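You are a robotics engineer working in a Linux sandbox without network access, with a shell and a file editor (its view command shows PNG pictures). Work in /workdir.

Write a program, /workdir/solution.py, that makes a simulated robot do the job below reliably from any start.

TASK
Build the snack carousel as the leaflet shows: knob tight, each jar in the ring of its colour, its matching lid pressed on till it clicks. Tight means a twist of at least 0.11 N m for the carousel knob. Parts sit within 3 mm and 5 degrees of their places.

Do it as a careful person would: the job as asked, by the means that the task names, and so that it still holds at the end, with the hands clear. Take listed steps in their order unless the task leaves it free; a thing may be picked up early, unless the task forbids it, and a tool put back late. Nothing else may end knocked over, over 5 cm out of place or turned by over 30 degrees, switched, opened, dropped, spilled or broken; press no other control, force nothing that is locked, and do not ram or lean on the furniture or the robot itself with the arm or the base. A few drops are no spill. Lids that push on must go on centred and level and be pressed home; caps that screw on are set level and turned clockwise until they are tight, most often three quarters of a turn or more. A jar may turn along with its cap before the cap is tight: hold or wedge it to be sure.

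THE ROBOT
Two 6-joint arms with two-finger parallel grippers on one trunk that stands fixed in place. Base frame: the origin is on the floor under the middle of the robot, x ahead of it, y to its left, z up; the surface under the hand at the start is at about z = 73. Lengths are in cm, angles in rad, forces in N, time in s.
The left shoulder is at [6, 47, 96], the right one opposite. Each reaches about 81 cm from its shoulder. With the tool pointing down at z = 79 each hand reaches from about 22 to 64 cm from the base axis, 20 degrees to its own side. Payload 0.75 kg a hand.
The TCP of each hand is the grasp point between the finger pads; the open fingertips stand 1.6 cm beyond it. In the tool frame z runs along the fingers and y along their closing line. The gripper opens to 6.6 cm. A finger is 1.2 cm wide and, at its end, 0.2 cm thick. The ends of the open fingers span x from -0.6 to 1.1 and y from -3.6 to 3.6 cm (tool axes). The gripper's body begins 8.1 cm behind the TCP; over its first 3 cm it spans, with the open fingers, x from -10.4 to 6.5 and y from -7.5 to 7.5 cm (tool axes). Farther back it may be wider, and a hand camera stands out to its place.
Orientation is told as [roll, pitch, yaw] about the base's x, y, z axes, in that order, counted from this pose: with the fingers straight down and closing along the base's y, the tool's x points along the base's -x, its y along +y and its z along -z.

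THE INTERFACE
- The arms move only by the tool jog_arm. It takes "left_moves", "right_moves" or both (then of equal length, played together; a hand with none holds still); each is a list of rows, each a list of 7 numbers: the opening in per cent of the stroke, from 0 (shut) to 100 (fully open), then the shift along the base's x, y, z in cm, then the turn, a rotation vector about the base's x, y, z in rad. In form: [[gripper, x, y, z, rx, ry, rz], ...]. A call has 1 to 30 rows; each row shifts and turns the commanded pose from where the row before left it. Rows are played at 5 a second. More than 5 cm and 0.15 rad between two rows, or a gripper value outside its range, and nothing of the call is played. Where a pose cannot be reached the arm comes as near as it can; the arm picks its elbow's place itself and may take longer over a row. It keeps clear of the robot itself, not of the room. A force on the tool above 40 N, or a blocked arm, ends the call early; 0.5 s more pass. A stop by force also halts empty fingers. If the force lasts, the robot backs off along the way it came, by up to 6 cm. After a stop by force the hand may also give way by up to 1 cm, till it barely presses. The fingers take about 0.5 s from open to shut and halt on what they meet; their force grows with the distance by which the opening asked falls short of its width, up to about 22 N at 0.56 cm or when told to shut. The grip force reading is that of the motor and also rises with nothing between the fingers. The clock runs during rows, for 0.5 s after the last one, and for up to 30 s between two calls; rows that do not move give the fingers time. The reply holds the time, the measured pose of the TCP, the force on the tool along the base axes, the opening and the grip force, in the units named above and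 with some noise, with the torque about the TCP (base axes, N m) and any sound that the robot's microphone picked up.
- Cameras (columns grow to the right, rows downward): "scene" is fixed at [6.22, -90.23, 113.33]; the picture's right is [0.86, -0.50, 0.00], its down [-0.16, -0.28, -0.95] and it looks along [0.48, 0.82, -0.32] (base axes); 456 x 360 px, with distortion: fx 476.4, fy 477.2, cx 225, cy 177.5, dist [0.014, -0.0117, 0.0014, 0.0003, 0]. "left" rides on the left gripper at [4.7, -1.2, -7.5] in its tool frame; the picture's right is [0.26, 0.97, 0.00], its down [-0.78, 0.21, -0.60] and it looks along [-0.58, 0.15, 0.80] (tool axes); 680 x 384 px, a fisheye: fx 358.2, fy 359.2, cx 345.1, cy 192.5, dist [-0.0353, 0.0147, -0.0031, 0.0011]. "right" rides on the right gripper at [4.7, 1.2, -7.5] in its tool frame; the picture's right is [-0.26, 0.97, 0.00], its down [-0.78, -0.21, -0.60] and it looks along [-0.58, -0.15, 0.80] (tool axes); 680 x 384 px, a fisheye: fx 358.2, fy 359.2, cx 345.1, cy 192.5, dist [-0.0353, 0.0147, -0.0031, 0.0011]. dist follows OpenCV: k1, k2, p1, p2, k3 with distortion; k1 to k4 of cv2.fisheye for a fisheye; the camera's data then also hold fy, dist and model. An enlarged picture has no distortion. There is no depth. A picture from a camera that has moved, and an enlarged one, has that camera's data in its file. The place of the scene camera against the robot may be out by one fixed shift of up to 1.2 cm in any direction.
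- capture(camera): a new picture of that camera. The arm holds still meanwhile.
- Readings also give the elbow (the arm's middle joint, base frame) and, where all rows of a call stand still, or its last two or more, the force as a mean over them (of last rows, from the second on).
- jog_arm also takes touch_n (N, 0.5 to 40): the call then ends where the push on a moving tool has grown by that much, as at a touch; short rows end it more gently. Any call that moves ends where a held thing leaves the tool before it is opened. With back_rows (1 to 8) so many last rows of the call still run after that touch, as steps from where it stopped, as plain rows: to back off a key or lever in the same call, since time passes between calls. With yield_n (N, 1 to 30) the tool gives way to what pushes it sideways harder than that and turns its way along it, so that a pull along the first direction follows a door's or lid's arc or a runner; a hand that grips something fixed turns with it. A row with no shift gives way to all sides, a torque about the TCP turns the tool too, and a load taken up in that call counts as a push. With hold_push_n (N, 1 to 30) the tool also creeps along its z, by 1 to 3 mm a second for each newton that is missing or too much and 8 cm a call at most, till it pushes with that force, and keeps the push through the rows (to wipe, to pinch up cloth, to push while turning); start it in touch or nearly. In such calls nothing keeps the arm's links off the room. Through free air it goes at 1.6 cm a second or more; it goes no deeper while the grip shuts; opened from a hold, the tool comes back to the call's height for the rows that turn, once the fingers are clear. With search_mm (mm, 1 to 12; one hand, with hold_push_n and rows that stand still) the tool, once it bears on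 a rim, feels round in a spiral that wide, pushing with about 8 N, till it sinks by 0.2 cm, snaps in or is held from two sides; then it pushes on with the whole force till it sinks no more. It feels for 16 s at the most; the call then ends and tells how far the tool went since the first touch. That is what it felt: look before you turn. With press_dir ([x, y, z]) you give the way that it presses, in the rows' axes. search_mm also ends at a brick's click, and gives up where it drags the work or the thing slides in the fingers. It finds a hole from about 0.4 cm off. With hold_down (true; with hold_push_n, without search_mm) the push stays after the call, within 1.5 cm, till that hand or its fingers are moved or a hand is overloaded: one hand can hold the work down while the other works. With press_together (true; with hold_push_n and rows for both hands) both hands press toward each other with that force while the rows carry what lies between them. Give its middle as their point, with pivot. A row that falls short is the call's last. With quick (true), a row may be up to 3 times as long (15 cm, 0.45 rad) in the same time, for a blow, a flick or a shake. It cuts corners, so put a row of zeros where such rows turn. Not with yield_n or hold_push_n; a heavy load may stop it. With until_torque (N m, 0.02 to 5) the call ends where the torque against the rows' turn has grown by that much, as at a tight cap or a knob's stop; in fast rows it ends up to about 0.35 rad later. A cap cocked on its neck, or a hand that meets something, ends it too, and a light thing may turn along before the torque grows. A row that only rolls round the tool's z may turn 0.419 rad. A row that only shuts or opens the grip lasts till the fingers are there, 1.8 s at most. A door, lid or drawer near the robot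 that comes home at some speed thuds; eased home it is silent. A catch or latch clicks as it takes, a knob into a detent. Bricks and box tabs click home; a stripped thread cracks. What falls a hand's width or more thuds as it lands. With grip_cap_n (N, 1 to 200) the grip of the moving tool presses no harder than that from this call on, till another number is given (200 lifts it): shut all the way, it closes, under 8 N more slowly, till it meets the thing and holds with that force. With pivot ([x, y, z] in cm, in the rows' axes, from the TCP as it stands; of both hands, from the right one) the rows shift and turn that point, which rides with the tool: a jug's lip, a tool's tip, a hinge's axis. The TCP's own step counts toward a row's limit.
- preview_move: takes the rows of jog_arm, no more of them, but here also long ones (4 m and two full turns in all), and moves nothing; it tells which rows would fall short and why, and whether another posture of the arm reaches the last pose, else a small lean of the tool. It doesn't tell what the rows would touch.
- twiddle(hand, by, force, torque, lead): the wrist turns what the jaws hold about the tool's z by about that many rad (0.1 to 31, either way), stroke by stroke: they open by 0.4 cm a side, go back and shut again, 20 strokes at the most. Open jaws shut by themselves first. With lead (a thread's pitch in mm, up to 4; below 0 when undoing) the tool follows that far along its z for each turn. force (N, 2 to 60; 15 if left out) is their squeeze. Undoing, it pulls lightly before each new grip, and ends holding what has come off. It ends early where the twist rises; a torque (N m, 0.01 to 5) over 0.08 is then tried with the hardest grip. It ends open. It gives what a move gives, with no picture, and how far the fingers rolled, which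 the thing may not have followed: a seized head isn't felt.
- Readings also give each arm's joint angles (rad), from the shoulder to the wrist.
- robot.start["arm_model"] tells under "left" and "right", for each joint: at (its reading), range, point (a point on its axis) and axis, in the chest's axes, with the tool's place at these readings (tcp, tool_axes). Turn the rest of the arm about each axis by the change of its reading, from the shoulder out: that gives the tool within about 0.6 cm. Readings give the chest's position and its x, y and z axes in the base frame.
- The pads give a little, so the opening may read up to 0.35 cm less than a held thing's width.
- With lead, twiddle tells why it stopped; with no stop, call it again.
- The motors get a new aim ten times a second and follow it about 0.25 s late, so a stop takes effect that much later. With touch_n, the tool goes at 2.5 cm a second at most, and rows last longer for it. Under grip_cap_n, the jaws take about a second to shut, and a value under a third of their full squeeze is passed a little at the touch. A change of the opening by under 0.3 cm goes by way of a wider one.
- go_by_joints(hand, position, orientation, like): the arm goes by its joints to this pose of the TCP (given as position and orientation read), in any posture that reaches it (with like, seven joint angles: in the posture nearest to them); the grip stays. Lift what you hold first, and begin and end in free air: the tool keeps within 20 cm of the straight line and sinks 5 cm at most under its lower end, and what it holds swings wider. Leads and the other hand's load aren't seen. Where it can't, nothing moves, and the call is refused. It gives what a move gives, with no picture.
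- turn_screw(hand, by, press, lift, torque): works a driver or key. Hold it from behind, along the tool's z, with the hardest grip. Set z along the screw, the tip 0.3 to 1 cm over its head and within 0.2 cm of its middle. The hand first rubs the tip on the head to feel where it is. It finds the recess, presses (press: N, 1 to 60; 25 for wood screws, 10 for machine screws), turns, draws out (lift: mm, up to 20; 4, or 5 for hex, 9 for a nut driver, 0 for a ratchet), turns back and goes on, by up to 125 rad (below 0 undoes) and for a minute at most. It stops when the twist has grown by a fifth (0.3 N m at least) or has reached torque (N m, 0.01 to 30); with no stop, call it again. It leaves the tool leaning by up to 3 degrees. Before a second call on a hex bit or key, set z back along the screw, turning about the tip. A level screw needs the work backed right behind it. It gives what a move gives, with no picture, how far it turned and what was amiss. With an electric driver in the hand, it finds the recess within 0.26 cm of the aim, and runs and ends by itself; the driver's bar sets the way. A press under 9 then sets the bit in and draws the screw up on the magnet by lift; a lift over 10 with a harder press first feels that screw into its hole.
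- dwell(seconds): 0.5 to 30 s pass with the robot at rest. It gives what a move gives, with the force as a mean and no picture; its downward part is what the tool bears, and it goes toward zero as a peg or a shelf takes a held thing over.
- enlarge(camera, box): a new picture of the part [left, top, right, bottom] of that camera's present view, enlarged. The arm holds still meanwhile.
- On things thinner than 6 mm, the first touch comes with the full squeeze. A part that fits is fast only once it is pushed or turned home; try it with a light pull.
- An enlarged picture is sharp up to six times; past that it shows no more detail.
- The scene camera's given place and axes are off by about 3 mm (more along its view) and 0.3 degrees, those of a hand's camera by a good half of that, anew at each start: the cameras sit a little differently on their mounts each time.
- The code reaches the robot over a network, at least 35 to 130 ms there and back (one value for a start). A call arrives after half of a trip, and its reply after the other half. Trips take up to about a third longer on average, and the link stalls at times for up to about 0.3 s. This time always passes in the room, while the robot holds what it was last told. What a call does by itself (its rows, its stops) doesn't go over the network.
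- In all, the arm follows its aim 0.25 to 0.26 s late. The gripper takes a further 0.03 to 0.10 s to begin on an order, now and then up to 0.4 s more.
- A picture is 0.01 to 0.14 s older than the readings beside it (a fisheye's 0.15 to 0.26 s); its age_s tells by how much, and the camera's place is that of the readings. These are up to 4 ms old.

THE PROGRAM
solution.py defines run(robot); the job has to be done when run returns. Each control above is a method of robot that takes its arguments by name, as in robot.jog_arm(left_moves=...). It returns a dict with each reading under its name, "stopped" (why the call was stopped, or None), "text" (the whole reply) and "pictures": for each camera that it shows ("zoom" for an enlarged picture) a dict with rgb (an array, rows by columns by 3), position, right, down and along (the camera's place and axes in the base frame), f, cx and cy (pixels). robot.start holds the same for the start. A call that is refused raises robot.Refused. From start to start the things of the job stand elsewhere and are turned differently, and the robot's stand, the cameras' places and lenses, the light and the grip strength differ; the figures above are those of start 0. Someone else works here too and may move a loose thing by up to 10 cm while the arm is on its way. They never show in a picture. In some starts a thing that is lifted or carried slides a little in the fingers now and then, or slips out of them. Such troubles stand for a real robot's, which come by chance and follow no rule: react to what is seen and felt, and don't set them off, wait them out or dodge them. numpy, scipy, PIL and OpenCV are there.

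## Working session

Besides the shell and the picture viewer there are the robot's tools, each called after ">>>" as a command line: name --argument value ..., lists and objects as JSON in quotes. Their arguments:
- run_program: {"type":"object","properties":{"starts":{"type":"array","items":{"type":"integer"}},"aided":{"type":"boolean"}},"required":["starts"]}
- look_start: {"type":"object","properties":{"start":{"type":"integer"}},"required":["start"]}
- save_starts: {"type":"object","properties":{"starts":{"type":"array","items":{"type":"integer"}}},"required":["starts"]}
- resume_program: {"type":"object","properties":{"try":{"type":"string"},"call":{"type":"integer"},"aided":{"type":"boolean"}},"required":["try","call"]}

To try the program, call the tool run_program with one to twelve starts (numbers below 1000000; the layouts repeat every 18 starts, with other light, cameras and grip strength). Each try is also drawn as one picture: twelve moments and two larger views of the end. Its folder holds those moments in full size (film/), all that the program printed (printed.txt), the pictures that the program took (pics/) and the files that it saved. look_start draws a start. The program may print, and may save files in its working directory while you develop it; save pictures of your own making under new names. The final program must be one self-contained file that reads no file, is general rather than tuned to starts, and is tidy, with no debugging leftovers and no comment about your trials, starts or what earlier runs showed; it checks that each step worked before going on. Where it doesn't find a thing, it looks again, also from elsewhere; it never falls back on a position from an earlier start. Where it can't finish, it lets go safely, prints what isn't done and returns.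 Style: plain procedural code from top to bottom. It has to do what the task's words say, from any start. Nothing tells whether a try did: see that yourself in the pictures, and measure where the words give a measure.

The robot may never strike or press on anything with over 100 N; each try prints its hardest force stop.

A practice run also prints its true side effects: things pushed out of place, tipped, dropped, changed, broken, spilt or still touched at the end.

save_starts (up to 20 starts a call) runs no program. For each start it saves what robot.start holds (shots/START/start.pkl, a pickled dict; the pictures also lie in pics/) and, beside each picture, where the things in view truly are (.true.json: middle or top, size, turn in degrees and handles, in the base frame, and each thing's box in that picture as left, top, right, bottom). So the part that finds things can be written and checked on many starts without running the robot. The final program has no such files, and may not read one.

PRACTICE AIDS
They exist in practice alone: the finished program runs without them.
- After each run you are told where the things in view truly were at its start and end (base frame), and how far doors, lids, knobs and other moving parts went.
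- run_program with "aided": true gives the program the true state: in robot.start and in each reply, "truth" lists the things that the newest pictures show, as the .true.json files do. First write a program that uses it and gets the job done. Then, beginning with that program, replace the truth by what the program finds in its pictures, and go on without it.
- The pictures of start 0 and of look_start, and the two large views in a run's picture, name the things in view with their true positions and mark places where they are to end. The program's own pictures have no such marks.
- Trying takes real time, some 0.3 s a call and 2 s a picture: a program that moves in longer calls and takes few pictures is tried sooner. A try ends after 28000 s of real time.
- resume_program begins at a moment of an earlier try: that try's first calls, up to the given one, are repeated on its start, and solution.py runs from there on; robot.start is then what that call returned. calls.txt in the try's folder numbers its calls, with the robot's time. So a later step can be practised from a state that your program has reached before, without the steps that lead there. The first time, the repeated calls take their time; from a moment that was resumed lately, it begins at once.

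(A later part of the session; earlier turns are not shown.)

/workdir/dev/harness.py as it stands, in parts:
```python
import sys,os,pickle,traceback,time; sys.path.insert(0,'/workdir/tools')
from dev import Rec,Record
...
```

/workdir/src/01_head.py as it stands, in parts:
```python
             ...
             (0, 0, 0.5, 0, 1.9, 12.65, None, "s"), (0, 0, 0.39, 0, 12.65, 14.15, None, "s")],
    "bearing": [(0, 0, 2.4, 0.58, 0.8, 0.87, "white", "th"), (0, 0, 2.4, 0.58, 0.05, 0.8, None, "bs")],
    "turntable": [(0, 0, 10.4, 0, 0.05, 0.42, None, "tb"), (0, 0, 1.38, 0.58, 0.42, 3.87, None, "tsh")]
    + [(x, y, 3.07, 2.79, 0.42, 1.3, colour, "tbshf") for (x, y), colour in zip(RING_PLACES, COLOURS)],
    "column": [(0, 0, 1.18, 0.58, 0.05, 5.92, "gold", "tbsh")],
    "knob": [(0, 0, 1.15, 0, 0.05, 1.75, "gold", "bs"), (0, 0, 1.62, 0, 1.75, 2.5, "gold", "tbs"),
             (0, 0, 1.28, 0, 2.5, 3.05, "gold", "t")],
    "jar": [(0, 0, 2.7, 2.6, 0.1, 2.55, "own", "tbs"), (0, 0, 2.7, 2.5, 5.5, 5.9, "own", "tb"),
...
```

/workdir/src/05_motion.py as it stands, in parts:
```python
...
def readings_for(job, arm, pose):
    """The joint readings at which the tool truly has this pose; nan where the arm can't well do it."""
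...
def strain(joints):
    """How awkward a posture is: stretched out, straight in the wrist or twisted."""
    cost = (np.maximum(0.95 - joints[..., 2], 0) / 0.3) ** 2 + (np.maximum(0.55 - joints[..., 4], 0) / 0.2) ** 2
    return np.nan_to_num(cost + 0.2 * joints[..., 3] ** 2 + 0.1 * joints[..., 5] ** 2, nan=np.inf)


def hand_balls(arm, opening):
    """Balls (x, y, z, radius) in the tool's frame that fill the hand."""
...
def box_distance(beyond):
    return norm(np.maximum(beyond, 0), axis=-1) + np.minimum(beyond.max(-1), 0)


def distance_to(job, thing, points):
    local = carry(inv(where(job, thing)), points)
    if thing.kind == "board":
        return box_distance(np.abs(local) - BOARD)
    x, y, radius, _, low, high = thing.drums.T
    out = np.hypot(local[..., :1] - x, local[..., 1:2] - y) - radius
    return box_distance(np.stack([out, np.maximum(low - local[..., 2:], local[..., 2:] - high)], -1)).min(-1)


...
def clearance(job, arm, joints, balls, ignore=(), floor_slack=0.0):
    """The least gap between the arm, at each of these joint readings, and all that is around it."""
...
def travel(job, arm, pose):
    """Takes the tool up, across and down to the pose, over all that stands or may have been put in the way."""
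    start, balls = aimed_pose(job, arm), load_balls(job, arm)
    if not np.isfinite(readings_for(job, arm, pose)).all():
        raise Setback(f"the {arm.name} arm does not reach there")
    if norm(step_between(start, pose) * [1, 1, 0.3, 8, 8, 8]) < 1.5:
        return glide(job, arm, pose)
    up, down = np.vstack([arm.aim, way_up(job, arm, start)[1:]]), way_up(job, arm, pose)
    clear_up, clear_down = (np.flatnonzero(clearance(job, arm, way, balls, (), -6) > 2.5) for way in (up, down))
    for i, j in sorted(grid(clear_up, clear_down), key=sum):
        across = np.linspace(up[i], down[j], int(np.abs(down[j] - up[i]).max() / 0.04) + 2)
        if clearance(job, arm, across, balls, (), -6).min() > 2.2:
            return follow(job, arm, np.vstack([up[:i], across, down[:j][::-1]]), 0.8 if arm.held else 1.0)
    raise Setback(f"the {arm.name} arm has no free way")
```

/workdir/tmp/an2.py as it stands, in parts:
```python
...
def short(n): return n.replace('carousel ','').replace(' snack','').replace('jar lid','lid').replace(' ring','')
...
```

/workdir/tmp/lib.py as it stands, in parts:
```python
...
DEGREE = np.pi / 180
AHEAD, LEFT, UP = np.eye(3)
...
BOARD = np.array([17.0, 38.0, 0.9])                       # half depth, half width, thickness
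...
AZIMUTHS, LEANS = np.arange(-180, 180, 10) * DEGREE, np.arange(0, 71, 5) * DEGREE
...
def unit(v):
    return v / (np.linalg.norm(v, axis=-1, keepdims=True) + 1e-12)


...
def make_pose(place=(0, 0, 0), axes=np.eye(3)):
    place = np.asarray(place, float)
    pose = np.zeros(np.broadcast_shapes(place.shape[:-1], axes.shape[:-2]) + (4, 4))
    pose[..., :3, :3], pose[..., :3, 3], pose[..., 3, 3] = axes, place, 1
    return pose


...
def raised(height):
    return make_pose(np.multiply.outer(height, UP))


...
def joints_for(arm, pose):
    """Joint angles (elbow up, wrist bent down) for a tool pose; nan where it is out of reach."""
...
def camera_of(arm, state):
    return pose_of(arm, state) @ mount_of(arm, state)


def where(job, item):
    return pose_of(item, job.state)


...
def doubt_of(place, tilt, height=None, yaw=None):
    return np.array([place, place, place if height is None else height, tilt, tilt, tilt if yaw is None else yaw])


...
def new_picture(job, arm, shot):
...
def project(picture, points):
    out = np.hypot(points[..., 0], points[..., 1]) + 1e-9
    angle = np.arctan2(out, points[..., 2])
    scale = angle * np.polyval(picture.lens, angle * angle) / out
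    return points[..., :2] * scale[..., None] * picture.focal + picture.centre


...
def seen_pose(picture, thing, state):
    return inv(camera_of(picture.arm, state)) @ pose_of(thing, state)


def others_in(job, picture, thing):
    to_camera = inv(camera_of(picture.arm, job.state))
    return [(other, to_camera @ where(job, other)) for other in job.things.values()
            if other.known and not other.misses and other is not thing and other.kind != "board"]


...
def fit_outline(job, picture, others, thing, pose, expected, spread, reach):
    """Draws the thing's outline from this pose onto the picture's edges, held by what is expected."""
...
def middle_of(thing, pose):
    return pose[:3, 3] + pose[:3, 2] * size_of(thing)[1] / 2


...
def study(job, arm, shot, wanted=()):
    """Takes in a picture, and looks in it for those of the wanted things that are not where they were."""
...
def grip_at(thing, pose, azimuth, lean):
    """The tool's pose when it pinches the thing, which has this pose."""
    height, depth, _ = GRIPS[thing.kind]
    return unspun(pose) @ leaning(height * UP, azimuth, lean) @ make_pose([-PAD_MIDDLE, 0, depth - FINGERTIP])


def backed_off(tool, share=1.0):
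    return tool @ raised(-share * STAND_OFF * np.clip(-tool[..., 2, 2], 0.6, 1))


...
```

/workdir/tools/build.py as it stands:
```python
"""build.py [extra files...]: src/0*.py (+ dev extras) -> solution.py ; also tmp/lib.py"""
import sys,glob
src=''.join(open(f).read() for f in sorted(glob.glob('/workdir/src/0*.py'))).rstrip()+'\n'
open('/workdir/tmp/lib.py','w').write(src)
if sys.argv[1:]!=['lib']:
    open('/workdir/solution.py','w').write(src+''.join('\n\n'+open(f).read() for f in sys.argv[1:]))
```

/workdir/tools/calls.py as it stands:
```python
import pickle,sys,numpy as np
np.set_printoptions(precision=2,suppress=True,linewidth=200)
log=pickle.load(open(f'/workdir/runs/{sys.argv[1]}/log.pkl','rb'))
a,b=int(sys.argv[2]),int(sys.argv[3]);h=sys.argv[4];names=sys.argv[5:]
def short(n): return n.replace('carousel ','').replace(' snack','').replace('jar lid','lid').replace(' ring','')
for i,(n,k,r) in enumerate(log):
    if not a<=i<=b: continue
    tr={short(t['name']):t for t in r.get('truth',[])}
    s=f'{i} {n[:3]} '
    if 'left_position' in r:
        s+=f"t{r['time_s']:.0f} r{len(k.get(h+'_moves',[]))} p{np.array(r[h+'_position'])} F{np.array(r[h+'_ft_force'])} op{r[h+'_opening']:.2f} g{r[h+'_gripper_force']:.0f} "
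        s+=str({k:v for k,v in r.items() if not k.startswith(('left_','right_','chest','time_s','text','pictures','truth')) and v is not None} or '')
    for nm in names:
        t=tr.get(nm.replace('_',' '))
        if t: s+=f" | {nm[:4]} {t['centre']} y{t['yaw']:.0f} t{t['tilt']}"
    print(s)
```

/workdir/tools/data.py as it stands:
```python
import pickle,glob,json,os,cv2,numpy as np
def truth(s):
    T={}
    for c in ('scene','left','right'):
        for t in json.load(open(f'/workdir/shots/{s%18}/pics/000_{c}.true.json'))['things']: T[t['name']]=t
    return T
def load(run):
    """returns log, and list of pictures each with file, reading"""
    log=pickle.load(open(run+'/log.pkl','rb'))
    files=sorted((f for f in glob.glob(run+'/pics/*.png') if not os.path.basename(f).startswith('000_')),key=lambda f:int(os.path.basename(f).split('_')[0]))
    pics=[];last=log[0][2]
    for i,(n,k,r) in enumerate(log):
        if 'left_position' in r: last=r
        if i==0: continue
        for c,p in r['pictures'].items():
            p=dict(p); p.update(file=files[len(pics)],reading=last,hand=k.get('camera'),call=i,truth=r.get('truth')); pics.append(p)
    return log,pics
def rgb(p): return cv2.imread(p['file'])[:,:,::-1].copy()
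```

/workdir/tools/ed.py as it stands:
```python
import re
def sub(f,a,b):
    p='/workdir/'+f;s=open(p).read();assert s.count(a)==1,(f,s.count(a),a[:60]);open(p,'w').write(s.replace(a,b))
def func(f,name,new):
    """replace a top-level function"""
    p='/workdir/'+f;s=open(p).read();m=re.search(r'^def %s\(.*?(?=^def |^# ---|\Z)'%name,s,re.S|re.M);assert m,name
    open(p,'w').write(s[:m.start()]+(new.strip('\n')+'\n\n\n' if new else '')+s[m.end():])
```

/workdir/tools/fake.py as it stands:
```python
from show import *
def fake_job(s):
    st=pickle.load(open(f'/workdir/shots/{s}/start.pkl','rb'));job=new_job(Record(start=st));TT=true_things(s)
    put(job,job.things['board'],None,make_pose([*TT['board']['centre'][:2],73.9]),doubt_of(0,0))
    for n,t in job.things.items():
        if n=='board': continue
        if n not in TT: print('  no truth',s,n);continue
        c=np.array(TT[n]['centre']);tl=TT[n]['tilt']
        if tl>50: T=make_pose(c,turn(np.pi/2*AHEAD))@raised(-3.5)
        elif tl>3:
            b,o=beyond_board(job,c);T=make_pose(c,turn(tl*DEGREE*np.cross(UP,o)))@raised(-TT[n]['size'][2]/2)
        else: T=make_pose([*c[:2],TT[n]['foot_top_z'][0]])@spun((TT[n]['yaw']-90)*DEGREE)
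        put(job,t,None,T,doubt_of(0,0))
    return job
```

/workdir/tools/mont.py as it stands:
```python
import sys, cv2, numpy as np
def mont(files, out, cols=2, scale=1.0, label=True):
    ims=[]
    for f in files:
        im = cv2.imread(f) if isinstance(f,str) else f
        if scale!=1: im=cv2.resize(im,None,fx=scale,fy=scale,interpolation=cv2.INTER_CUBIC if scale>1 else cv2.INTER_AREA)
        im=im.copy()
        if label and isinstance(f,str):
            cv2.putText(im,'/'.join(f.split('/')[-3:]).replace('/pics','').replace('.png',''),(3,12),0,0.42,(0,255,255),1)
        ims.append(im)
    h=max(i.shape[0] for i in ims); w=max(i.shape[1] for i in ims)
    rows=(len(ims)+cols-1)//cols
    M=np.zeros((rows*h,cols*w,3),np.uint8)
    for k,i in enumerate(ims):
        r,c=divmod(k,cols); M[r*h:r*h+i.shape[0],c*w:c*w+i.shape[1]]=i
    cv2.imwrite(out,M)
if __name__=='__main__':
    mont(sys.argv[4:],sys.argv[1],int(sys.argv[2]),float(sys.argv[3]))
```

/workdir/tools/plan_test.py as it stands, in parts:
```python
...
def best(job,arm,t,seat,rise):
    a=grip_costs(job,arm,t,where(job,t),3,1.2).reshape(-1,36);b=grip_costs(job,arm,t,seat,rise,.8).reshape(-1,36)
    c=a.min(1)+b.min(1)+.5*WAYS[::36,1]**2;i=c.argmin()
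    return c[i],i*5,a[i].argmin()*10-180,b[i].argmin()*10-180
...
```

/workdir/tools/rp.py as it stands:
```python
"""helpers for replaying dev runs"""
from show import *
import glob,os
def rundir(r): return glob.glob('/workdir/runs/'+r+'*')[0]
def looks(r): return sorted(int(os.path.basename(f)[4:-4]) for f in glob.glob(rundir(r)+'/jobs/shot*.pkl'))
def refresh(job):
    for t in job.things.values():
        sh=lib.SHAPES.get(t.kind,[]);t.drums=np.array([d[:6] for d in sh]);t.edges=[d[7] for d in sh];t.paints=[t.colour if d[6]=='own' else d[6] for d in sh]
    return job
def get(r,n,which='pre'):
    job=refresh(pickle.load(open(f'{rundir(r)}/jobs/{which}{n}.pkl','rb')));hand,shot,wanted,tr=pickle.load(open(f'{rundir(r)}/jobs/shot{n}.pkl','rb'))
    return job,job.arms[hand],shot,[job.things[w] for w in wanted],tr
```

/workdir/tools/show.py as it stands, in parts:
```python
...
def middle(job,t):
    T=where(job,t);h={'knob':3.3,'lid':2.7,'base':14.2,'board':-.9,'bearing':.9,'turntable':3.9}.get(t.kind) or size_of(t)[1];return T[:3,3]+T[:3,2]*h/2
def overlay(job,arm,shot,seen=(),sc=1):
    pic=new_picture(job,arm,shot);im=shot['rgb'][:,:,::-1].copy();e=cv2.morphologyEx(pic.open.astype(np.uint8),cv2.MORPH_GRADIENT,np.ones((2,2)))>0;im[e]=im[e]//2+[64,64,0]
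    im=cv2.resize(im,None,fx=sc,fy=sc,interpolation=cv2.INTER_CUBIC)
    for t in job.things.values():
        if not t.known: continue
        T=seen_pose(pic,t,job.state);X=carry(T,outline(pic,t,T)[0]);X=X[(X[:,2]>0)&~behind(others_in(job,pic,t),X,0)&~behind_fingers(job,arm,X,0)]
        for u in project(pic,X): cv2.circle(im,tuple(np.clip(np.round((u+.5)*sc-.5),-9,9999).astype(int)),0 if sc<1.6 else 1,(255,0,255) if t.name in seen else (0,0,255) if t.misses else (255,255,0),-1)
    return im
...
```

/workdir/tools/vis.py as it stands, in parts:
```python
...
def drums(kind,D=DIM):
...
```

```bash
cd /workdir && cat > tmp/e.py <<'EOF'
import sys; sys.path.insert(0,'/workdir/tools')
from ed import *
sub('src/05_motion.py','box_distance(np.abs(local) - BOARD)','box_distance(np.abs(local + BOARD * UP) - BOARD)')
sub('src/05_motion.py','clearance(job, arm, way, balls, (), -6)','clearance(job, arm, way, balls, (), -7)')
sub('src/05_motion.py','clearance(job, arm, across, balls, (), -6)','clearance(job, arm, across, balls, (), -7)')
EOF
python3 tmp/e.py; python3 tools/build.py lib; tail -2 tmp/d1.txt; cd tools; cat > ../tmp/t.py <<'EOF'
import sys; sys.path.insert(0,'/workdir/tools')
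from fake import *
job=fake_job(12);R=job.arms['right'];t=job.things['red jar']
for n,x in job.things.items(): print(n,where(job,x)[:3,3])
pose=where(job,t)
tools = grip_at(t, pose, *np.meshgrid(AZIMUTHS, LEANS))
poses = [tools, backed_off(tools, 0.5), backed_off(tools), raised(1.5) @ tools, raised(3) @ tools]
J=readings_for(job,R,np.array(poses))
ok=np.isfinite(J).all((0,3))
balls=hand_balls(R,6.6)
for i,j in zip(*np.nonzero(ok)):
    print(i*5,j*10-180,strain(J[:,i,j]).max().round(1),clearance(job,R,J[:,i,j],balls[4:],[t.name]),J[0,i,j])
EOF
python3 ../tmp/t.py
```

```text
Setback: no hand can take the bearing.
== 8 cpu 31 t 732 calls 358 pics 112 undone ['bearing'] tu l -70/25>-50 | co l -90/20>-50 | kn l -110/20>10 | yeja r 30/15>50 | sw62 | puja r 0/10>50 | sw50 | sw70 | sw23 | grja r 30/10>50 | blja r -70/15>80 | sw-50 | sw-70 | sw-23 | reja r 10/40>80 | puli r 150/15>50 | reli r 110/10>50 | blli r 40/35>50 | sw-50 | sw-70 | sw-23 | grli r 10/10>50 | yeli r 100/10>50
board [48.5  5.  73.9]
base [52.   5.  73.9]
turntable [53.  29.5 73.9]
red lid [31.42  4.2  73.92]
yellow lid [ 50.1 -40.7  73. ]
green lid [ 37.4 -26.2  73.9]
blue lid [ 55.  -32.2  73.9]
purple lid [ 43.7 -11.5  73.9]
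red jar [ 76.2 -21.6  73. ]
yellow jar [ 52.3 -11.5  73.9]
green jar [ 34.6 -13.1  73.9]
blue jar [ 52.3 -20.2  73.9]
purple jar [ 64.  -32.7  73.9]
bearing [34.6 41.9 73.9]
column [32.4 19.7 73.9]
knob [31.9 34.4 73.9]
```

```bash
cd /workdir && python3 tools/mont.py tmp/a.png 2 1 shots/12/pics/000_scene.png shots/30/pics/000_scene.png shots/12/pics/000_right.png shots/30/pics/000_right.png
```

```text
(no output)
```

View /workdir/tmp/a.png

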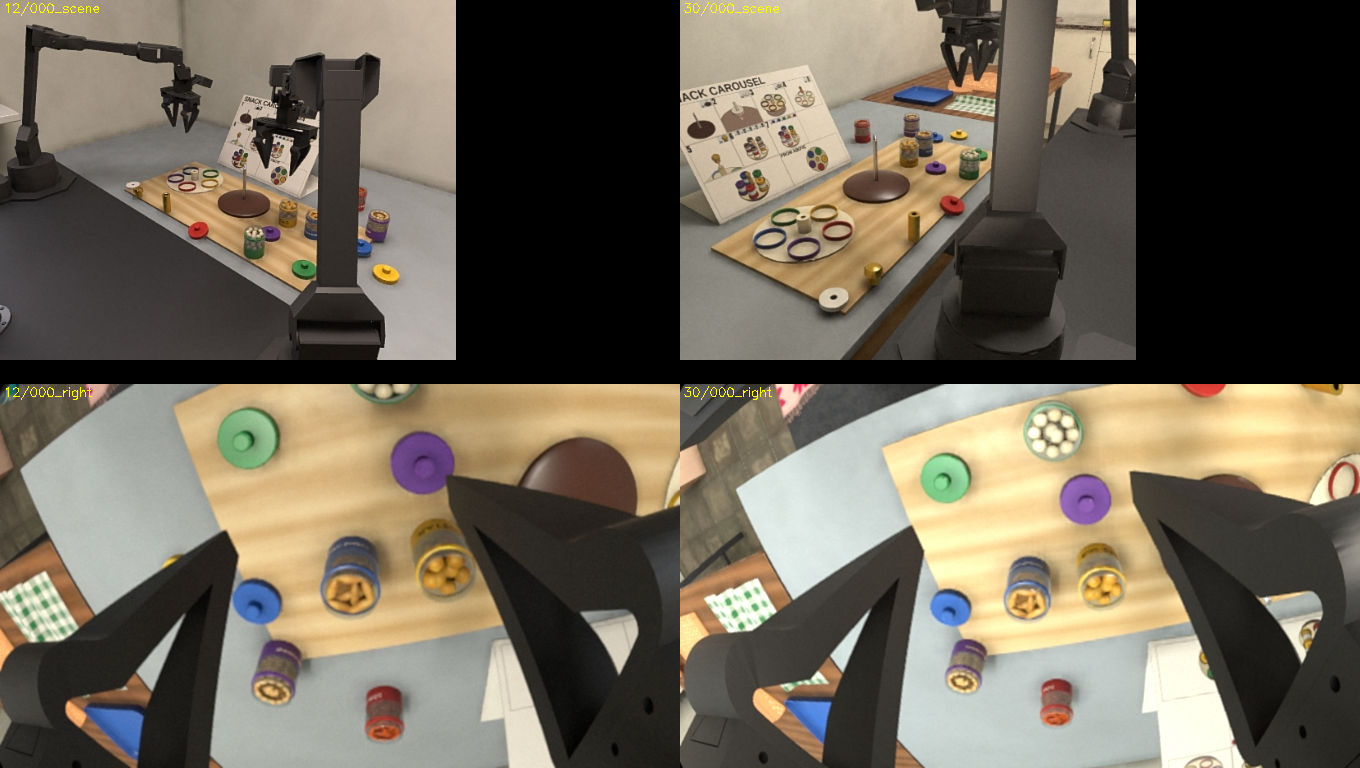

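```bash
cd /workdir; cat > tmp/t.py <<'EOF'
import sys; sys.path.insert(0,'/workdir/tools')
from fake import *
for s in (12,30):
  job=fake_job(s);R=job.arms['right'];t=job.things['red jar'];print(R.shoulder,R.limits.T)
pose=where(job,t)
for lean in range(40,91,5):
    tools = grip_at(t, pose, 20*DEGREE,lean*DEGREE)
    poses = np.array([tools, backed_off(tools), raised(3) @ tools])
    J=joints_for(R,poses)
    print(lean,J[:,[1,2,4]].ravel(),clearance(job,R,J,hand_balls(R,6.6)[4:],[t.name]))
import json
for s in (12,30):
  for c in ('scene','right'):
    print([ (x['name'],x['centre']) for x in json.load(open(f'/workdir/shots/{s}/pics/000_{c}.true.json'))['things'] if 'red' in x['name'] or 'leaf' in x['name']])
EOF
python3 tmp/t.py
```

```text
[  5.99 -47.01  96.01] [[-3.05 -1.82  0.03 -3.05 -1.83 -3.05]
 [ 3.05  1.22  3.11  3.05  2.2   3.05]]
[  6.   -47.    95.99] [[-3.05 -1.82  0.03 -3.05 -1.83 -3.05]
 [ 3.05  1.22  3.11  3.05  2.2   3.05]]
40 [ nan  nan  nan 1.12 0.68 0.65  nan  nan  nan] [-inf 2.74 -inf]
45 [1.42 0.24 0.7  1.07 0.84 0.45 1.32 0.32 0.71] [1.2  2.85 1.42]
50 [1.27 0.58 0.42 1.05 0.95 0.27 1.2  0.61 0.45] [1.44 2.91 1.57]
55 [1.22 0.72 0.23 1.04 1.03 0.11 1.16 0.75 0.27] [1.65 2.58 1.72]
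60 [1.21 0.82 0.07 1.04 1.11 0.05 1.14 0.85 0.11] [1.81 1.44 1.87]
65 [1.2  0.88 0.07 1.05 1.16 0.2  1.13 0.92 0.04] [1.34 0.3  2.  ]
70 [1.22 0.92 0.21 1.07 1.2  0.34 1.14 0.96 0.18] [ 0.51 -0.84  2.12]
75 [1.24 0.93 0.34 1.1  1.21 0.48 1.16 0.99 0.31] [-0.21 -1.87  2.01]
80 [1.27 0.93 0.46 1.14 1.21 0.6  1.19 0.99 0.44] [-0.56 -2.07  1.08]
85 [1.31 0.91 0.56 1.19 1.19 0.72 1.23 0.98 0.55] [-1.3  -2.18  0.41]
90 [1.36 0.87 0.66 1.25 1.15 0.83 1.27 0.95 0.65] [-2.1  -2.4   0.16]
[('red snack jar', [76.2, -21.6, 76.5]), ('red jar lid', [31.0, 4.2, 75.2])]
[('red snack jar', [76.2, -21.6, 76.5]), ('red jar lid', [31.0, 4.2, 75.2])]
[('red snack jar', [76.2, -21.6, 76.5]), ('red jar lid', [31.0, 4.2, 75.2])]
[('red snack jar', [76.2, -21.6, 76.5]), ('red jar lid', [31.0, 4.2, 75.2])]
```

```bash
cd /workdir; python3 tools/calls.py 020_start5 21 33 left bearing | sed 's/{"left joints[^}]*}//' ; cd tools; cat > ../tmp/t.py <<'EOF'
import sys; sys.path.insert(0,'/workdir/tools')
from rp import *
ims=[]
for n in (141,161,268):
    job,arm,shot,w,tr=get('020_start5',n,'at')
    pic=new_picture(job,arm,shot);T=seen_pose(pic,job.things['knob'],job.state);u=project(pic,T[:3,3]+1.6*T[:3,2]).astype(int)
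    im=overlay(job,arm,shot,['knob'],3);raw=cv2.resize(shot['rgb'][:,:,::-1],None,fx=3,fy=3,interpolation=cv2.INTER_CUBIC)
    c=lambda a:a[max(0,3*u[1]-240):3*u[1]+240,3*u[0]-240:3*u[0]+240]
    ims.append(np.vstack([c(raw),c(im)]))
cv2.imwrite('../tmp/a.png',np.hstack(ims))
EOF
python3 ../tmp/t.py
```

```text
21 cap  | bear [26.3, 34.7, 74.3] y-1 t22
22 jog t61 r30 p[27.34 28.76 89.29] F[ 3.7 -4.5 -0.5] op6.20 g0  | bear [26.3, 34.7, 74.3] y-1 t22
23 jog t63 r9 p[25.67 32.71 81.22] F[ 0.3 -1.7  2.6] op6.20 g0  | bear [26.3, 34.7, 74.3] y-1 t22
24 cap  | bear [26.3, 34.7, 74.3] y-1 t22
25 jog t66 r6 p[25.75 33.44 78.17] F[ 0.3 -2.   2.5] op6.20 g0  | bear [26.3, 34.7, 74.3] y-1 t22
26 cap  | bear [26.3, 34.7, 74.3] y-1 t22
27 jog t74 r30 p[20.98 44.88 89.57] F[ 5.6  0.7 -0.3] op6.20 g0  | bear [26.3, 34.7, 74.3] y-1 t22
28 jog t75 r2 p[20.9  44.95 89.57] F[4.4 0.7 0.8] op6.20 g0  | bear [26.3, 34.7, 74.3] y-1 t22
29 jog t76 r2 p[20.85 44.95 89.56] F[-0.1 -1.4  3.1] op6.60 g0  | bear [26.3, 34.7, 74.3] y-1 t22
30 cap  | bear [26.3, 34.7, 74.3] y-1 t22
31 jog t84 r29 p[25.73 32.98 81.35] F[ 0.9 -0.2  3.3] op6.20 g0  | bear [26.3, 34.7, 74.3] y-1 t22
32 cap  | bear [26.3, 34.7, 74.3] y-1 t22
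33 jog t87 r6 p[25.82 33.84 78.28] F[ 0.5 -0.4  3.7] op6.20 g0  | bear [26.3, 34.7, 74.3] y-1 t22Traceback (most recent call last):
  File "/workdir/tools/../tmp/t.py", line 5, in <module>
    job,arm,shot,w,tr=get('020_start5',n,'at')
                      ~~~^^^^^^^^^^^^^^^^^^^^^
  File "/workdir/tools/rp.py", line 11, in get
    job=refresh(pickle.load(open(f'{rundir(r)}/jobs/{which}{n}.pkl','rb')));hand,shot,wanted,tr=pickle.load(open(f'{rundir(r)}/jobs/shot{n}.pkl','rb'))
                            ~~~~^^^^^^^^^^^^^^^^^^^^^^^^^^^^^^^^^^^^^^^^^
FileNotFoundError: [Errno 2] No such file or directory: '/workdir/runs/020_start5/jobs/at141.pkl'
```

View /workdir/tmp/a.png

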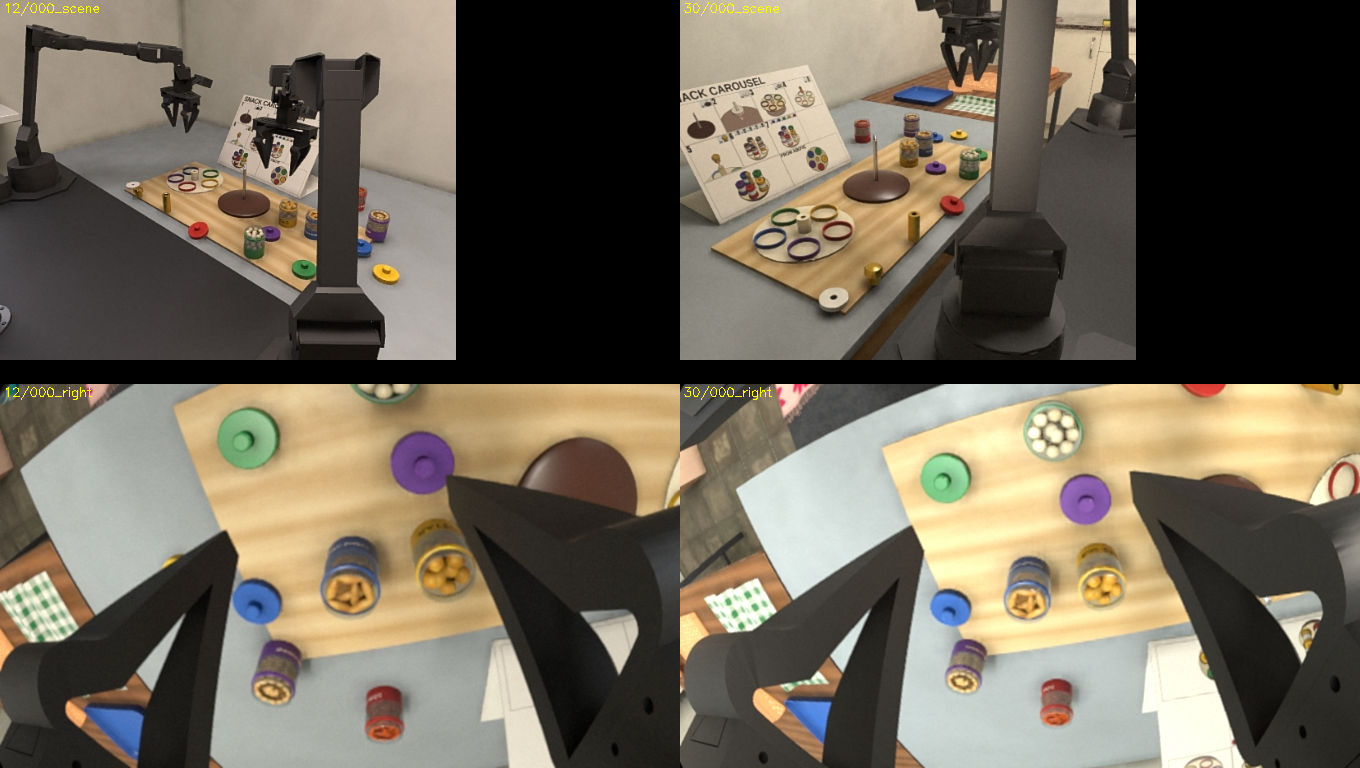

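```bash
cd /workdir/tools; cat > crop.py <<'EOF'
"""crop.py run thing half calls...: raw + overlay crops round a thing -> tmp/a.png"""
from rp import *
ims=[];name=sys.argv[2].replace('_',' ');H=int(sys.argv[3]);sc=200/H
for n in sys.argv[4:]:
    job,arm,shot,w,tr=get(sys.argv[1],int(n),'at');t=job.things[name]
    pic=new_picture(job,arm,shot);T=seen_pose(pic,t,job.state);u=project(pic,middle_of(t,T))*sc
    im=overlay(job,arm,shot,[name],sc);raw=cv2.resize(shot['rgb'][:,:,::-1],None,fx=sc,fy=sc,interpolation=cv2.INTER_CUBIC)
    c=lambda a:cv2.getRectSubPix(a,(400,400),(float(round(u[0]))+.5,float(round(u[1]))+.5))
    ims.append(np.vstack([c(raw),c(im)]))
cv2.imwrite('../tmp/a.png',np.hstack(ims))
EOF
grep "^  look" ../runs/020_start5/printed.txt | sed -n '11,14p;30,36p'; python3 crop.py 020_start5 knob 85 133 161 268
```

```text
  look 24 l bo be co | miss []
  look 26 l bo co | miss ['bearing']
  look 30 l bo ba tu reli yeli grli puli reja yeja grja puja be co kn blja | miss ['blue lid']
  look 32 l bo be co | miss ['blue lid']
  look 123 l bo tu reli blli puli grja blja puja co | miss []
  look 129 l bo ba tu reli puli grja blja puja co | miss []
  look 131 l bo tu reli yeja kn | miss []
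  look 133 l bo yeja kn | miss []
  look 140 l bo tu grli reja grja co kn | miss []
  look 142 l bo tu grli blli reja grja co kn | miss []
  look 149 l bo tu grli reja grja co kn | miss []Traceback (most recent call last):
  File "/workdir/tools/crop.py", line 5, in <module>
    job,arm,shot,w,tr=get(sys.argv[1],int(n),'at');t=job.things[name]
                      ~~~^^^^^^^^^^^^^^^^^^^^^^^^^
  File "/workdir/tools/rp.py", line 11, in get
    job=refresh(pickle.load(open(f'{rundir(r)}/jobs/{which}{n}.pkl','rb')));hand,shot,wanted,tr=pickle.load(open(f'{rundir(r)}/jobs/shot{n}.pkl','rb'))
                            ~~~~^^^^^^^^^^^^^^^^^^^^^^^^^^^^^^^^^^^^^^^^^
FileNotFoundError: [Errno 2] No such file or directory: '/workdir/runs/020_start5/jobs/at268.pkl'
```

```bash
cd /workdir/tools; python3 crop.py 020_start5 knob 85 133 142 161 267 && cp ../tmp/a.png ../tmp/b.png && python3 crop.py 020_start5 bearing 110 24 26 32 34
```

```text
(no output)
```

View /workdir/tmp/b.png

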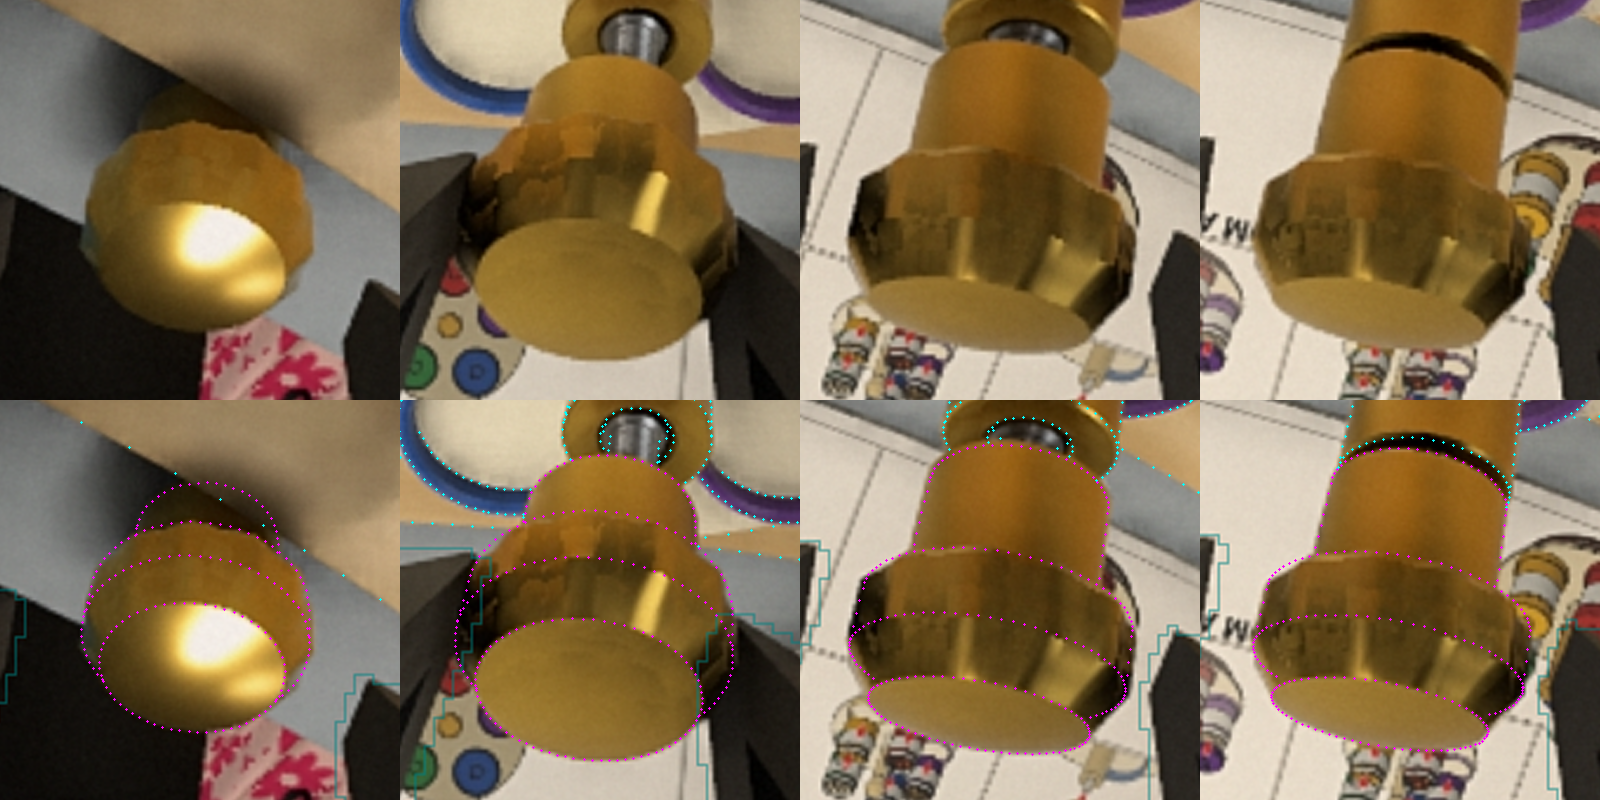

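View /workdir/tmp/a.png

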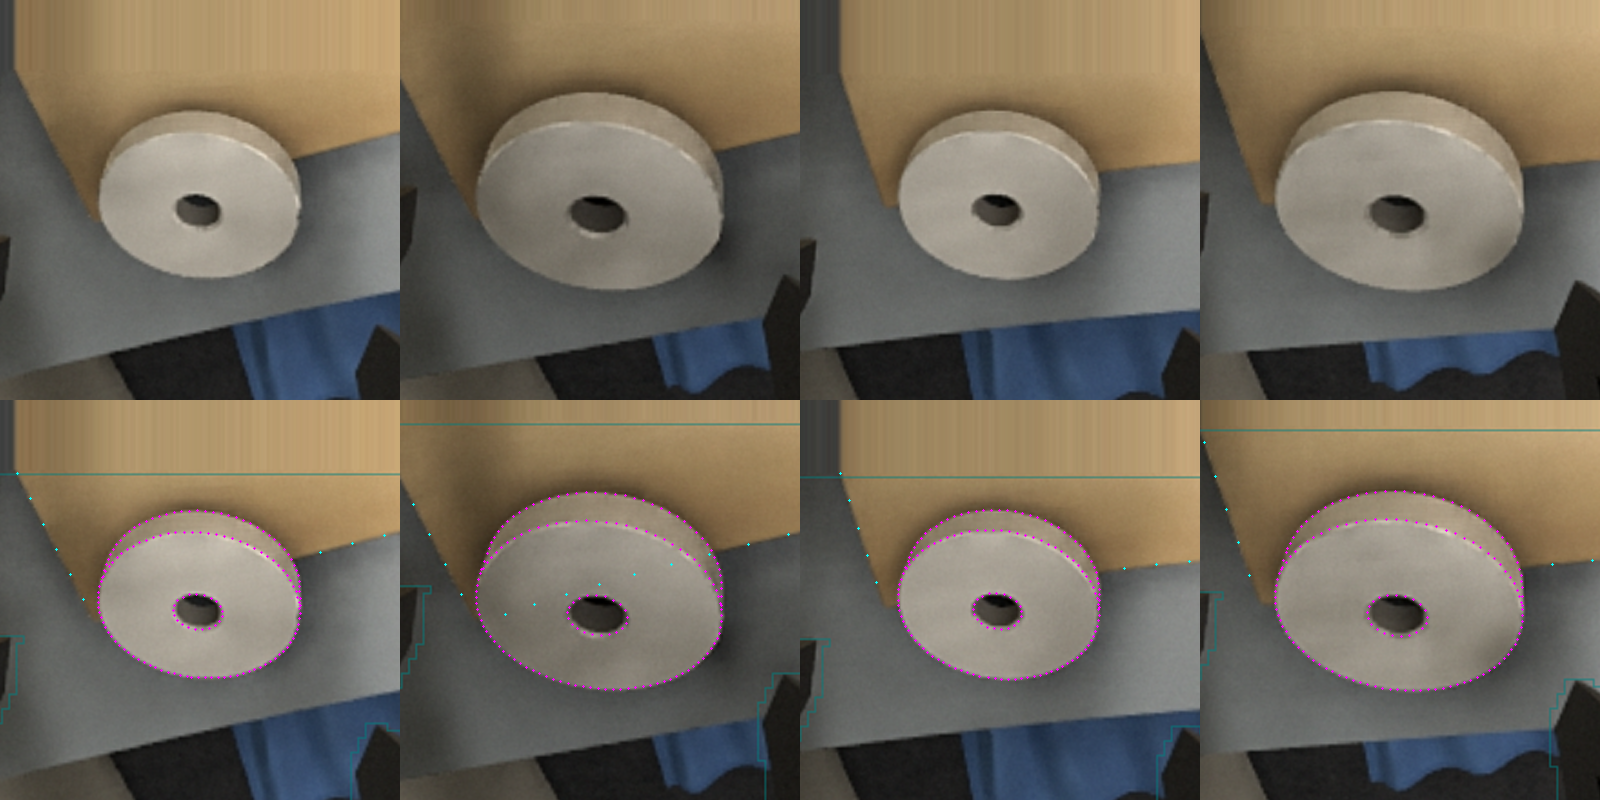

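```bash
cd /workdir/tools; cat > bias.py <<'EOF'
"""bias.py runs...: error of close things along/across the camera ray, relative to the others"""
from rp import *
from collections import defaultdict
D=defaultdict(list)
for r in sys.argv[1:]:
  for n in looks(r):
    job,arm,shot,w,tr=get(r,n,'at');pre=pickle.load(open(f'{rundir(r)}/jobs/pre{n}.pkl','rb'))
    if len(w)!=1 or not tr: continue
    t=w[0];TT={short(x['name']):x for x in tr}
    if t.name not in TT or t.sightings==pre.things[t.name].sightings: continue
    cam=camera_of(arm,job.state);ray=middle(job,t)-cam[:3,3]
    if norm(ray)>19: continue
    O=[o for o in job.things.values() if o is not t and o.name in TT and o.known and not o.misses and o.kind!='board' and (o.carrier is None or o.done)]
    E=np.array([middle(job,o)-TT[o.name]['centre'] for o in O]);W=np.array([1/(10+norm(middle(job,o)-middle(job,t)))**3 for o in O])
    if not len(O): continue
    e=middle(job,t)-TT[t.name]['centre']-np.average(E,0,W);u=unit(ray);side=unit(np.cross(UP,u));up=np.cross(u,side)
    D[t.kind,'held' if t.carrier is arm else 'free',r].append([e@u,e@side,e@up,norm(ray)])
for k in sorted(D): a=np.array(D[k]);print(k,len(a),np.median(a,0),a.std(0)[:3])
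EOF
python3 bias.py 020_start5 020_start2; python3 - <<'EOF'
import sys; sys.path.insert(0,'/workdir/tools')
from data import truth
for n,t in truth(0).items(): print(n,t['size'],t.get('handles'))
EOF
```

```text
('bearing', 'free', '020_start5') 4 [-0.03  0.16  0.01 15.81] [0.06 0.07 0.08]
('bearing', 'held', '020_start5') 3 [-0.2   0.01 -0.1  10.58] [0.06 0.03 0.01]
('column', 'free', '020_start2') 35 [-0.18  0.03 -0.01 16.49] [0.13 0.04 0.04]
('column', 'free', '020_start5') 3 [ 0.14 -0.76  0.05 15.83] [0.11 0.37 0.05]
('column', 'held', '020_start2') 21 [-0.22  0.09 -0.02 10.68] [0.05 0.03 0.04]
('column', 'held', '020_start5') 3 [-0.19 -0.01 -0.03 10.71] [0.02 0.02 0.03]
('jar', 'free', '020_start2') 2 [-0.03 -0.12  0.02 14.21] [0.02 0.09 0.04]
('jar', 'free', '020_start5') 15 [ 0.01  0.02  0.03 15.52] [0.16 0.08 0.09]
('jar', 'held', '020_start2') 144 [-0.01 -0.15  0.17 10.09] [0.04 0.03 0.04]
('jar', 'held', '020_start5') 15 [-0.05 -0.05  0.04 10.03] [0.07 0.04 0.05]
('knob', 'free', '020_start2') 10 [-0.5  -0.12  0.02 10.17] [0.24 0.17 0.12]
('knob', 'free', '020_start5') 22 [-0.28  0.02  0.05 10.44] [0.08 0.04 0.08]
('knob', 'held', '020_start2') 7 [-0.35  0.08  0.13  9.78] [0.03 0.03 0.03]
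('knob', 'held', '020_start5') 3 [-0.29  0.03 -0.04 10.35] [0.02 0.01 0.03]
('lid', 'free', '020_start5') 15 [ 0.11  0.03  0.04 16.1 ] [0.08 0.05 0.22]
('lid', 'held', '020_start5') 15 [ 0.04 -0.02 -0.06 10.56] [0.06 0.05 0.06]
('turntable', 'free', '020_start2') 32 [-0.13  0.02  0.01 15.41] [0.07 0.06 0.04]
('turntable', 'free', '020_start5') 3 [-0.26 -0.17 -0.15 15.  ] [0.07 0.08 0.05]
('turntable', 'held', '020_start2') 18 [-0.18  0.1   0.03  9.91] [0.05 0.04 0.03]
('turntable', 'held', '020_start5') 3 [-0.3   0.02 -0.01 10.16] [0.12 0.02 0.06]
carousel base [17.0, 17.0, 14.2] None
bearing ring [4.8, 4.8, 0.9] None
carousel turntable [20.8, 20.8, 3.9] None
carousel column [2.4, 2.3, 6.0] None
red snack jar [5.4, 5.4, 7.0] None
yellow snack jar [5.4, 5.4, 7.0] None
green snack jar [5.4, 5.4, 7.0] None
blue snack jar [5.4, 5.4, 7.0] None
purple snack jar [5.4, 5.4, 7.0] None
carousel knob [3.4, 3.4, 3.3] None
red jar lid [5.8, 5.8, 2.7] None
yellow jar lid [5.8, 5.8, 2.7] None
green jar lid [5.8, 5.8, 2.7] None
blue jar lid [5.8, 5.8, 2.7] None
purple jar lid [5.8, 5.8, 2.7] None
carousel board [76.0, 34.0, 0.9] None
```

```bash
cd /workdir/tools; cat > dims3.py <<'EOF'
from rp import *
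kind=sys.argv[1];P=[]
for r in sys.argv[2:]:
  Q=[]
  for n in looks(r):
    job,arm,shot,w,tr=get(r,n,'at')
    if len(w)!=1 or not tr or w[0].kind!=kind: continue
    pre=pickle.load(open(f'{rundir(r)}/jobs/pre{n}.pkl','rb'))
    t=w[0];TT={short(x['name']):x for x in tr}
    if t.name not in TT or t.sightings==pre.things[t.name].sightings: continue
    cam=camera_of(arm,job.state);ray=middle(job,t)-cam[:3,3]
    if norm(ray)>17: continue
    O=[o for o in job.things.values() if o is not t and o.name in TT and o.known and not o.misses and o.kind in('base','lid','jar') and (o.carrier is None or o.done)]
    E=np.array([middle(job,o)-TT[o.name]['centre'] for o in O]);W=np.array([1/(10+norm(middle(job,o)-middle(job,t)))**3 for o in O])
    e=middle(job,t)-TT[t.name]['centre']-np.average(E,0,W);u=unit(ray)
    Q.append((job,arm,shot,t,inv(cam)@make_pose(-(e@u)*u)@where(job,t)))
  for job,arm,shot,t,T in Q[::max(1,len(Q)//8)]:
    pic=new_picture(job,arm,shot);P.append((job,pic,t,T,others_in(job,pic,t)))
def score(d,free=False):
    s=[]
    for job,pic,t,T,oth in P:
        t.drums=d;sp=np.diag(doubt_of(.2,.02)**2);u=unit(middle_of(t,T))
        if not free: sp[:3,:3]-=np.outer(u,u)*(.04-.03**2)
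        f=fit_outline(job,pic,[o for o in oth if norm(o[1][:3,3]-T[:3,3])<12],t,T,T,sp,4);s.append([f.score,(middle_of(t,f.pose)-middle_of(t,T))@u] if f else [0,0])
    s=np.array(s);return s[:,0].mean()-.5*abs(np.median(s[:,1])),np.median(s[:,1]),s[:,1].std()
d=P[0][2].drums.copy();best=score(d);print(kind,len(P),'start',best,score(d,True))
idx={'knob':[[(0,2)],[(1,2)],[(2,2)],[(0,5),(1,4)],[(1,5),(2,4)],[(2,5)],[(0,4)]],'column':[[(0,2)],[(0,3)],[(0,5)]],'bearing':[[(0,2),(1,2)],[(0,3),(1,3)],[(0,5)],[(1,4)]],'turntable':[[(1,2)],[(1,3)],[(1,5)]]}[kind]
for st in (.04,.02,.02,.01):
    for ii in idx:
        for sg in (1,-1):
            c=d.copy()
            for i in ii: c[i]+=sg*st
            s=score(c)
            if s[0]>best[0]: best,d=s,c;break
np.set_printoptions(precision=3);print(d[:3,2:],best,score(d,True))
EOF
export OMP_NUM_THREADS=1; (python3 dims3.py knob 020_start5 020_start2; python3 dims3.py bearing 020_start5 013 ) > ../tmp/o1.txt 2>&1 & (python3 dims3.py column 020_start5 020_start2; python3 dims3.py turntable 020_start5 020_start2) > ../tmp/o2.txt 2>&1; wait; cat ../tmp/o1.txt ../tmp/o2.txt | sed 's/np.float64//g'
```

```text
knob 18 start ((0.424214587288386), (-0.01552043727889703), (0.011221034549251739)) ((0.4484932744979178), (-0.2961839554578728), (0.06762649923635412))
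[[ 1.2   0.   -0.02  1.84]
 [ 1.67  0.    1.84  2.55]
 [ 1.32  0.    2.55  3.09]] ((0.6217893371665756), (0.0001349328128930281), (0.010931833340970379)) ((0.6416716523695408), (0.006726701790251082), (0.06638132822193357))
bearing 7 start ((0.6426449543996459), (-0.01487902333786848), (0.021300019838526113)) ((0.688799221142695), (-0.16345456394989108), (0.19648391533336987))
[[2.38 0.56 0.8  0.87]
 [2.38 0.56 0.05 0.8 ]] ((0.6512187333795197), (-0.02012734490455895), (0.01832653089128317)) ((0.6577924870715139), (-0.22687256527022417), (0.18656826287344677))
column 15 start ((0.6152180752261365), (0.006631343097459055), (0.018965622272212598)) ((0.6423822865791995), (-0.18685637595677163), (0.0890505413958816))
[[1.2  0.63 0.05 5.96]] ((0.7296298256694091), (0.00967442153321604), (0.015443270511264647)) ((0.7659864242397428), (0.015209439042406367), (0.09471767529380865))
turntable 16 start ((0.4702792954787568), (-0.014048733472593545), (0.007113347069012361)) ((0.4601187055763716), (-0.17174320240064933), (0.06273532191744531))
[[10.4   0.    0.05  0.42]
 [ 1.42  0.54  0.42  3.86]
 [ 3.07  2.79  0.42  1.3 ]] ((0.4875349432332847), (-0.011706238220396965), (0.008771690101187243)) ((0.4722479157234209), (-0.12092788133659711), (0.05614519839807942))
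```

```bash
cd /workdir; cat > tmp/e.py <<'EOF'
import sys; sys.path.insert(0,'/workdir/tools')
from ed import *
f='src/01_head.py'
sub(f,'(0, 0, 1.18, 0.58, 0.05, 5.92, "gold"','(0, 0, 1.2, 0.63, 0.05, 5.96, "gold"')
sub(f,'(0, 0, 1.15, 0, 0.05, 1.75, "gold", "bs"), (0, 0, 1.62, 0, 1.75, 2.5, "gold", "tbs")','(0, 0, 1.2, 0, 0, 1.83, "gold", "bs"), (0, 0, 1.67, 0, 1.83, 2.55, "gold", "tbs")')
sub(f,'(0, 0, 1.28, 0, 2.5, 3.05,','(0, 0, 1.32, 0, 2.55, 3.1,')
sub(f,'(0, 0, 1.38, 0.58, 0.42, 3.87,','(0, 0, 1.4, 0.63, 0.42, 3.87,')
sub(f,'(0, 0, 2.4, 0.58, 0.8, 0.87, "white", "th"), (0, 0, 2.4, 0.58,','(0, 0, 2.4, 0.63, 0.8, 0.87, "white", "th"), (0, 0, 2.4, 0.63,')
EOF
python3 tmp/e.py; python3 tools/build.py lib; cd tools; export OMP_NUM_THREADS=1; (python3 dims3.py bearing 020_start5 013 ) > ../tmp/o1.txt 2>&1 & (python3 dims3.py turntable 020_start5 020_start2) > ../tmp/o2.txt 2>&1; wait; cat ../tmp/o1.txt ../tmp/o2.txt | sed 's/np.float64//g';grep "^  look" ../runs/020_start5/printed.txt | sed -n '15,26p' | cut -c1-12 | xargs; python3 crop.py 020_start5 bearing 100 34 41 43 && cp ../tmp/a.png ../tmp/b.png
```

```text
bearing 7 start ((0.6030609081075529), (-0.013741191791438753), (0.019951781205680964)) ((0.6613898832376484), (-0.16840257567512384), (0.1985100398497381))
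[[2.44 0.55 0.8  0.85]
 [2.44 0.55 0.03 0.8 ]] ((0.6496018264196342), (0.0023437107693760266), (0.016500883878110585)) ((0.8020519220474516), (0.013938771204827304), (0.21643888542897857))
turntable 16 start ((0.479794950024454), (-0.0112987076348912), (0.007603951258690383)) ((0.46806446559347126), (-0.15491029000315953), (0.060402853247613346))
[[10.4   0.    0.05  0.42]
 [ 1.42  0.54  0.42  3.86]
 [ 3.07  2.79  0.42  1.3 ]] ((0.4875349432332847), (-0.011706238220396965), (0.008771690101187243)) ((0.4722479157234209), (-0.12092788133659711), (0.05614519839807942))
look 34 l look 40 l look 42 l look 58 l look 66 l look 68 l look 70 l look 76 l look 78 l look 91 l look 99 l look 101 lTraceback (most recent call last):
  File "/workdir/tools/crop.py", line 5, in <module>
    job,arm,shot,w,tr=get(sys.argv[1],int(n),'at');t=job.things[name]
                      ~~~^^^^^^^^^^^^^^^^^^^^^^^^^
  File "/workdir/tools/rp.py", line 11, in get
    job=refresh(pickle.load(open(f'{rundir(r)}/jobs/{which}{n}.pkl','rb')));hand,shot,wanted,tr=pickle.load(open(f'{rundir(r)}/jobs/shot{n}.pkl','rb'))
                            ~~~~^^^^^^^^^^^^^^^^^^^^^^^^^^^^^^^^^^^^^^^^^
FileNotFoundError: [Errno 2] No such file or directory: '/workdir/runs/020_start5/jobs/at41.pkl'
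```

```bash
cd /workdir; cat > tmp/e.py <<'EOF'
import sys; sys.path.insert(0,'/workdir/tools')
from ed import *
f='src/01_head.py'
sub(f,'(0, 0, 1.4, 0.63, 0.42, 3.87,','(0, 0, 1.42, 0.54, 0.42, 3.86,')
sub(f,'(0, 0, 2.4, 0.63, 0.8, 0.87, "white", "th"), (0, 0, 2.4, 0.63, 0.05,','(0, 0, 2.43, 0.55, 0.8, 0.85, "white", "th"), (0, 0, 2.43, 0.55, 0.03,')
EOF
python3 tmp/e.py; python3 tools/build.py lib; cd tools; python3 - <<'EOF'
from rp import *
ims=[]
for n in (70,78):
    job,arm,shot,w,tr=get('020_start5',n,'pre');seen=study(job,arm,shot,w);ims.append(overlay(job,arm,shot,seen,1.7))
cv2.imwrite('../tmp/a.png',np.vstack(ims))
EOF
```

```text
(no output)
```

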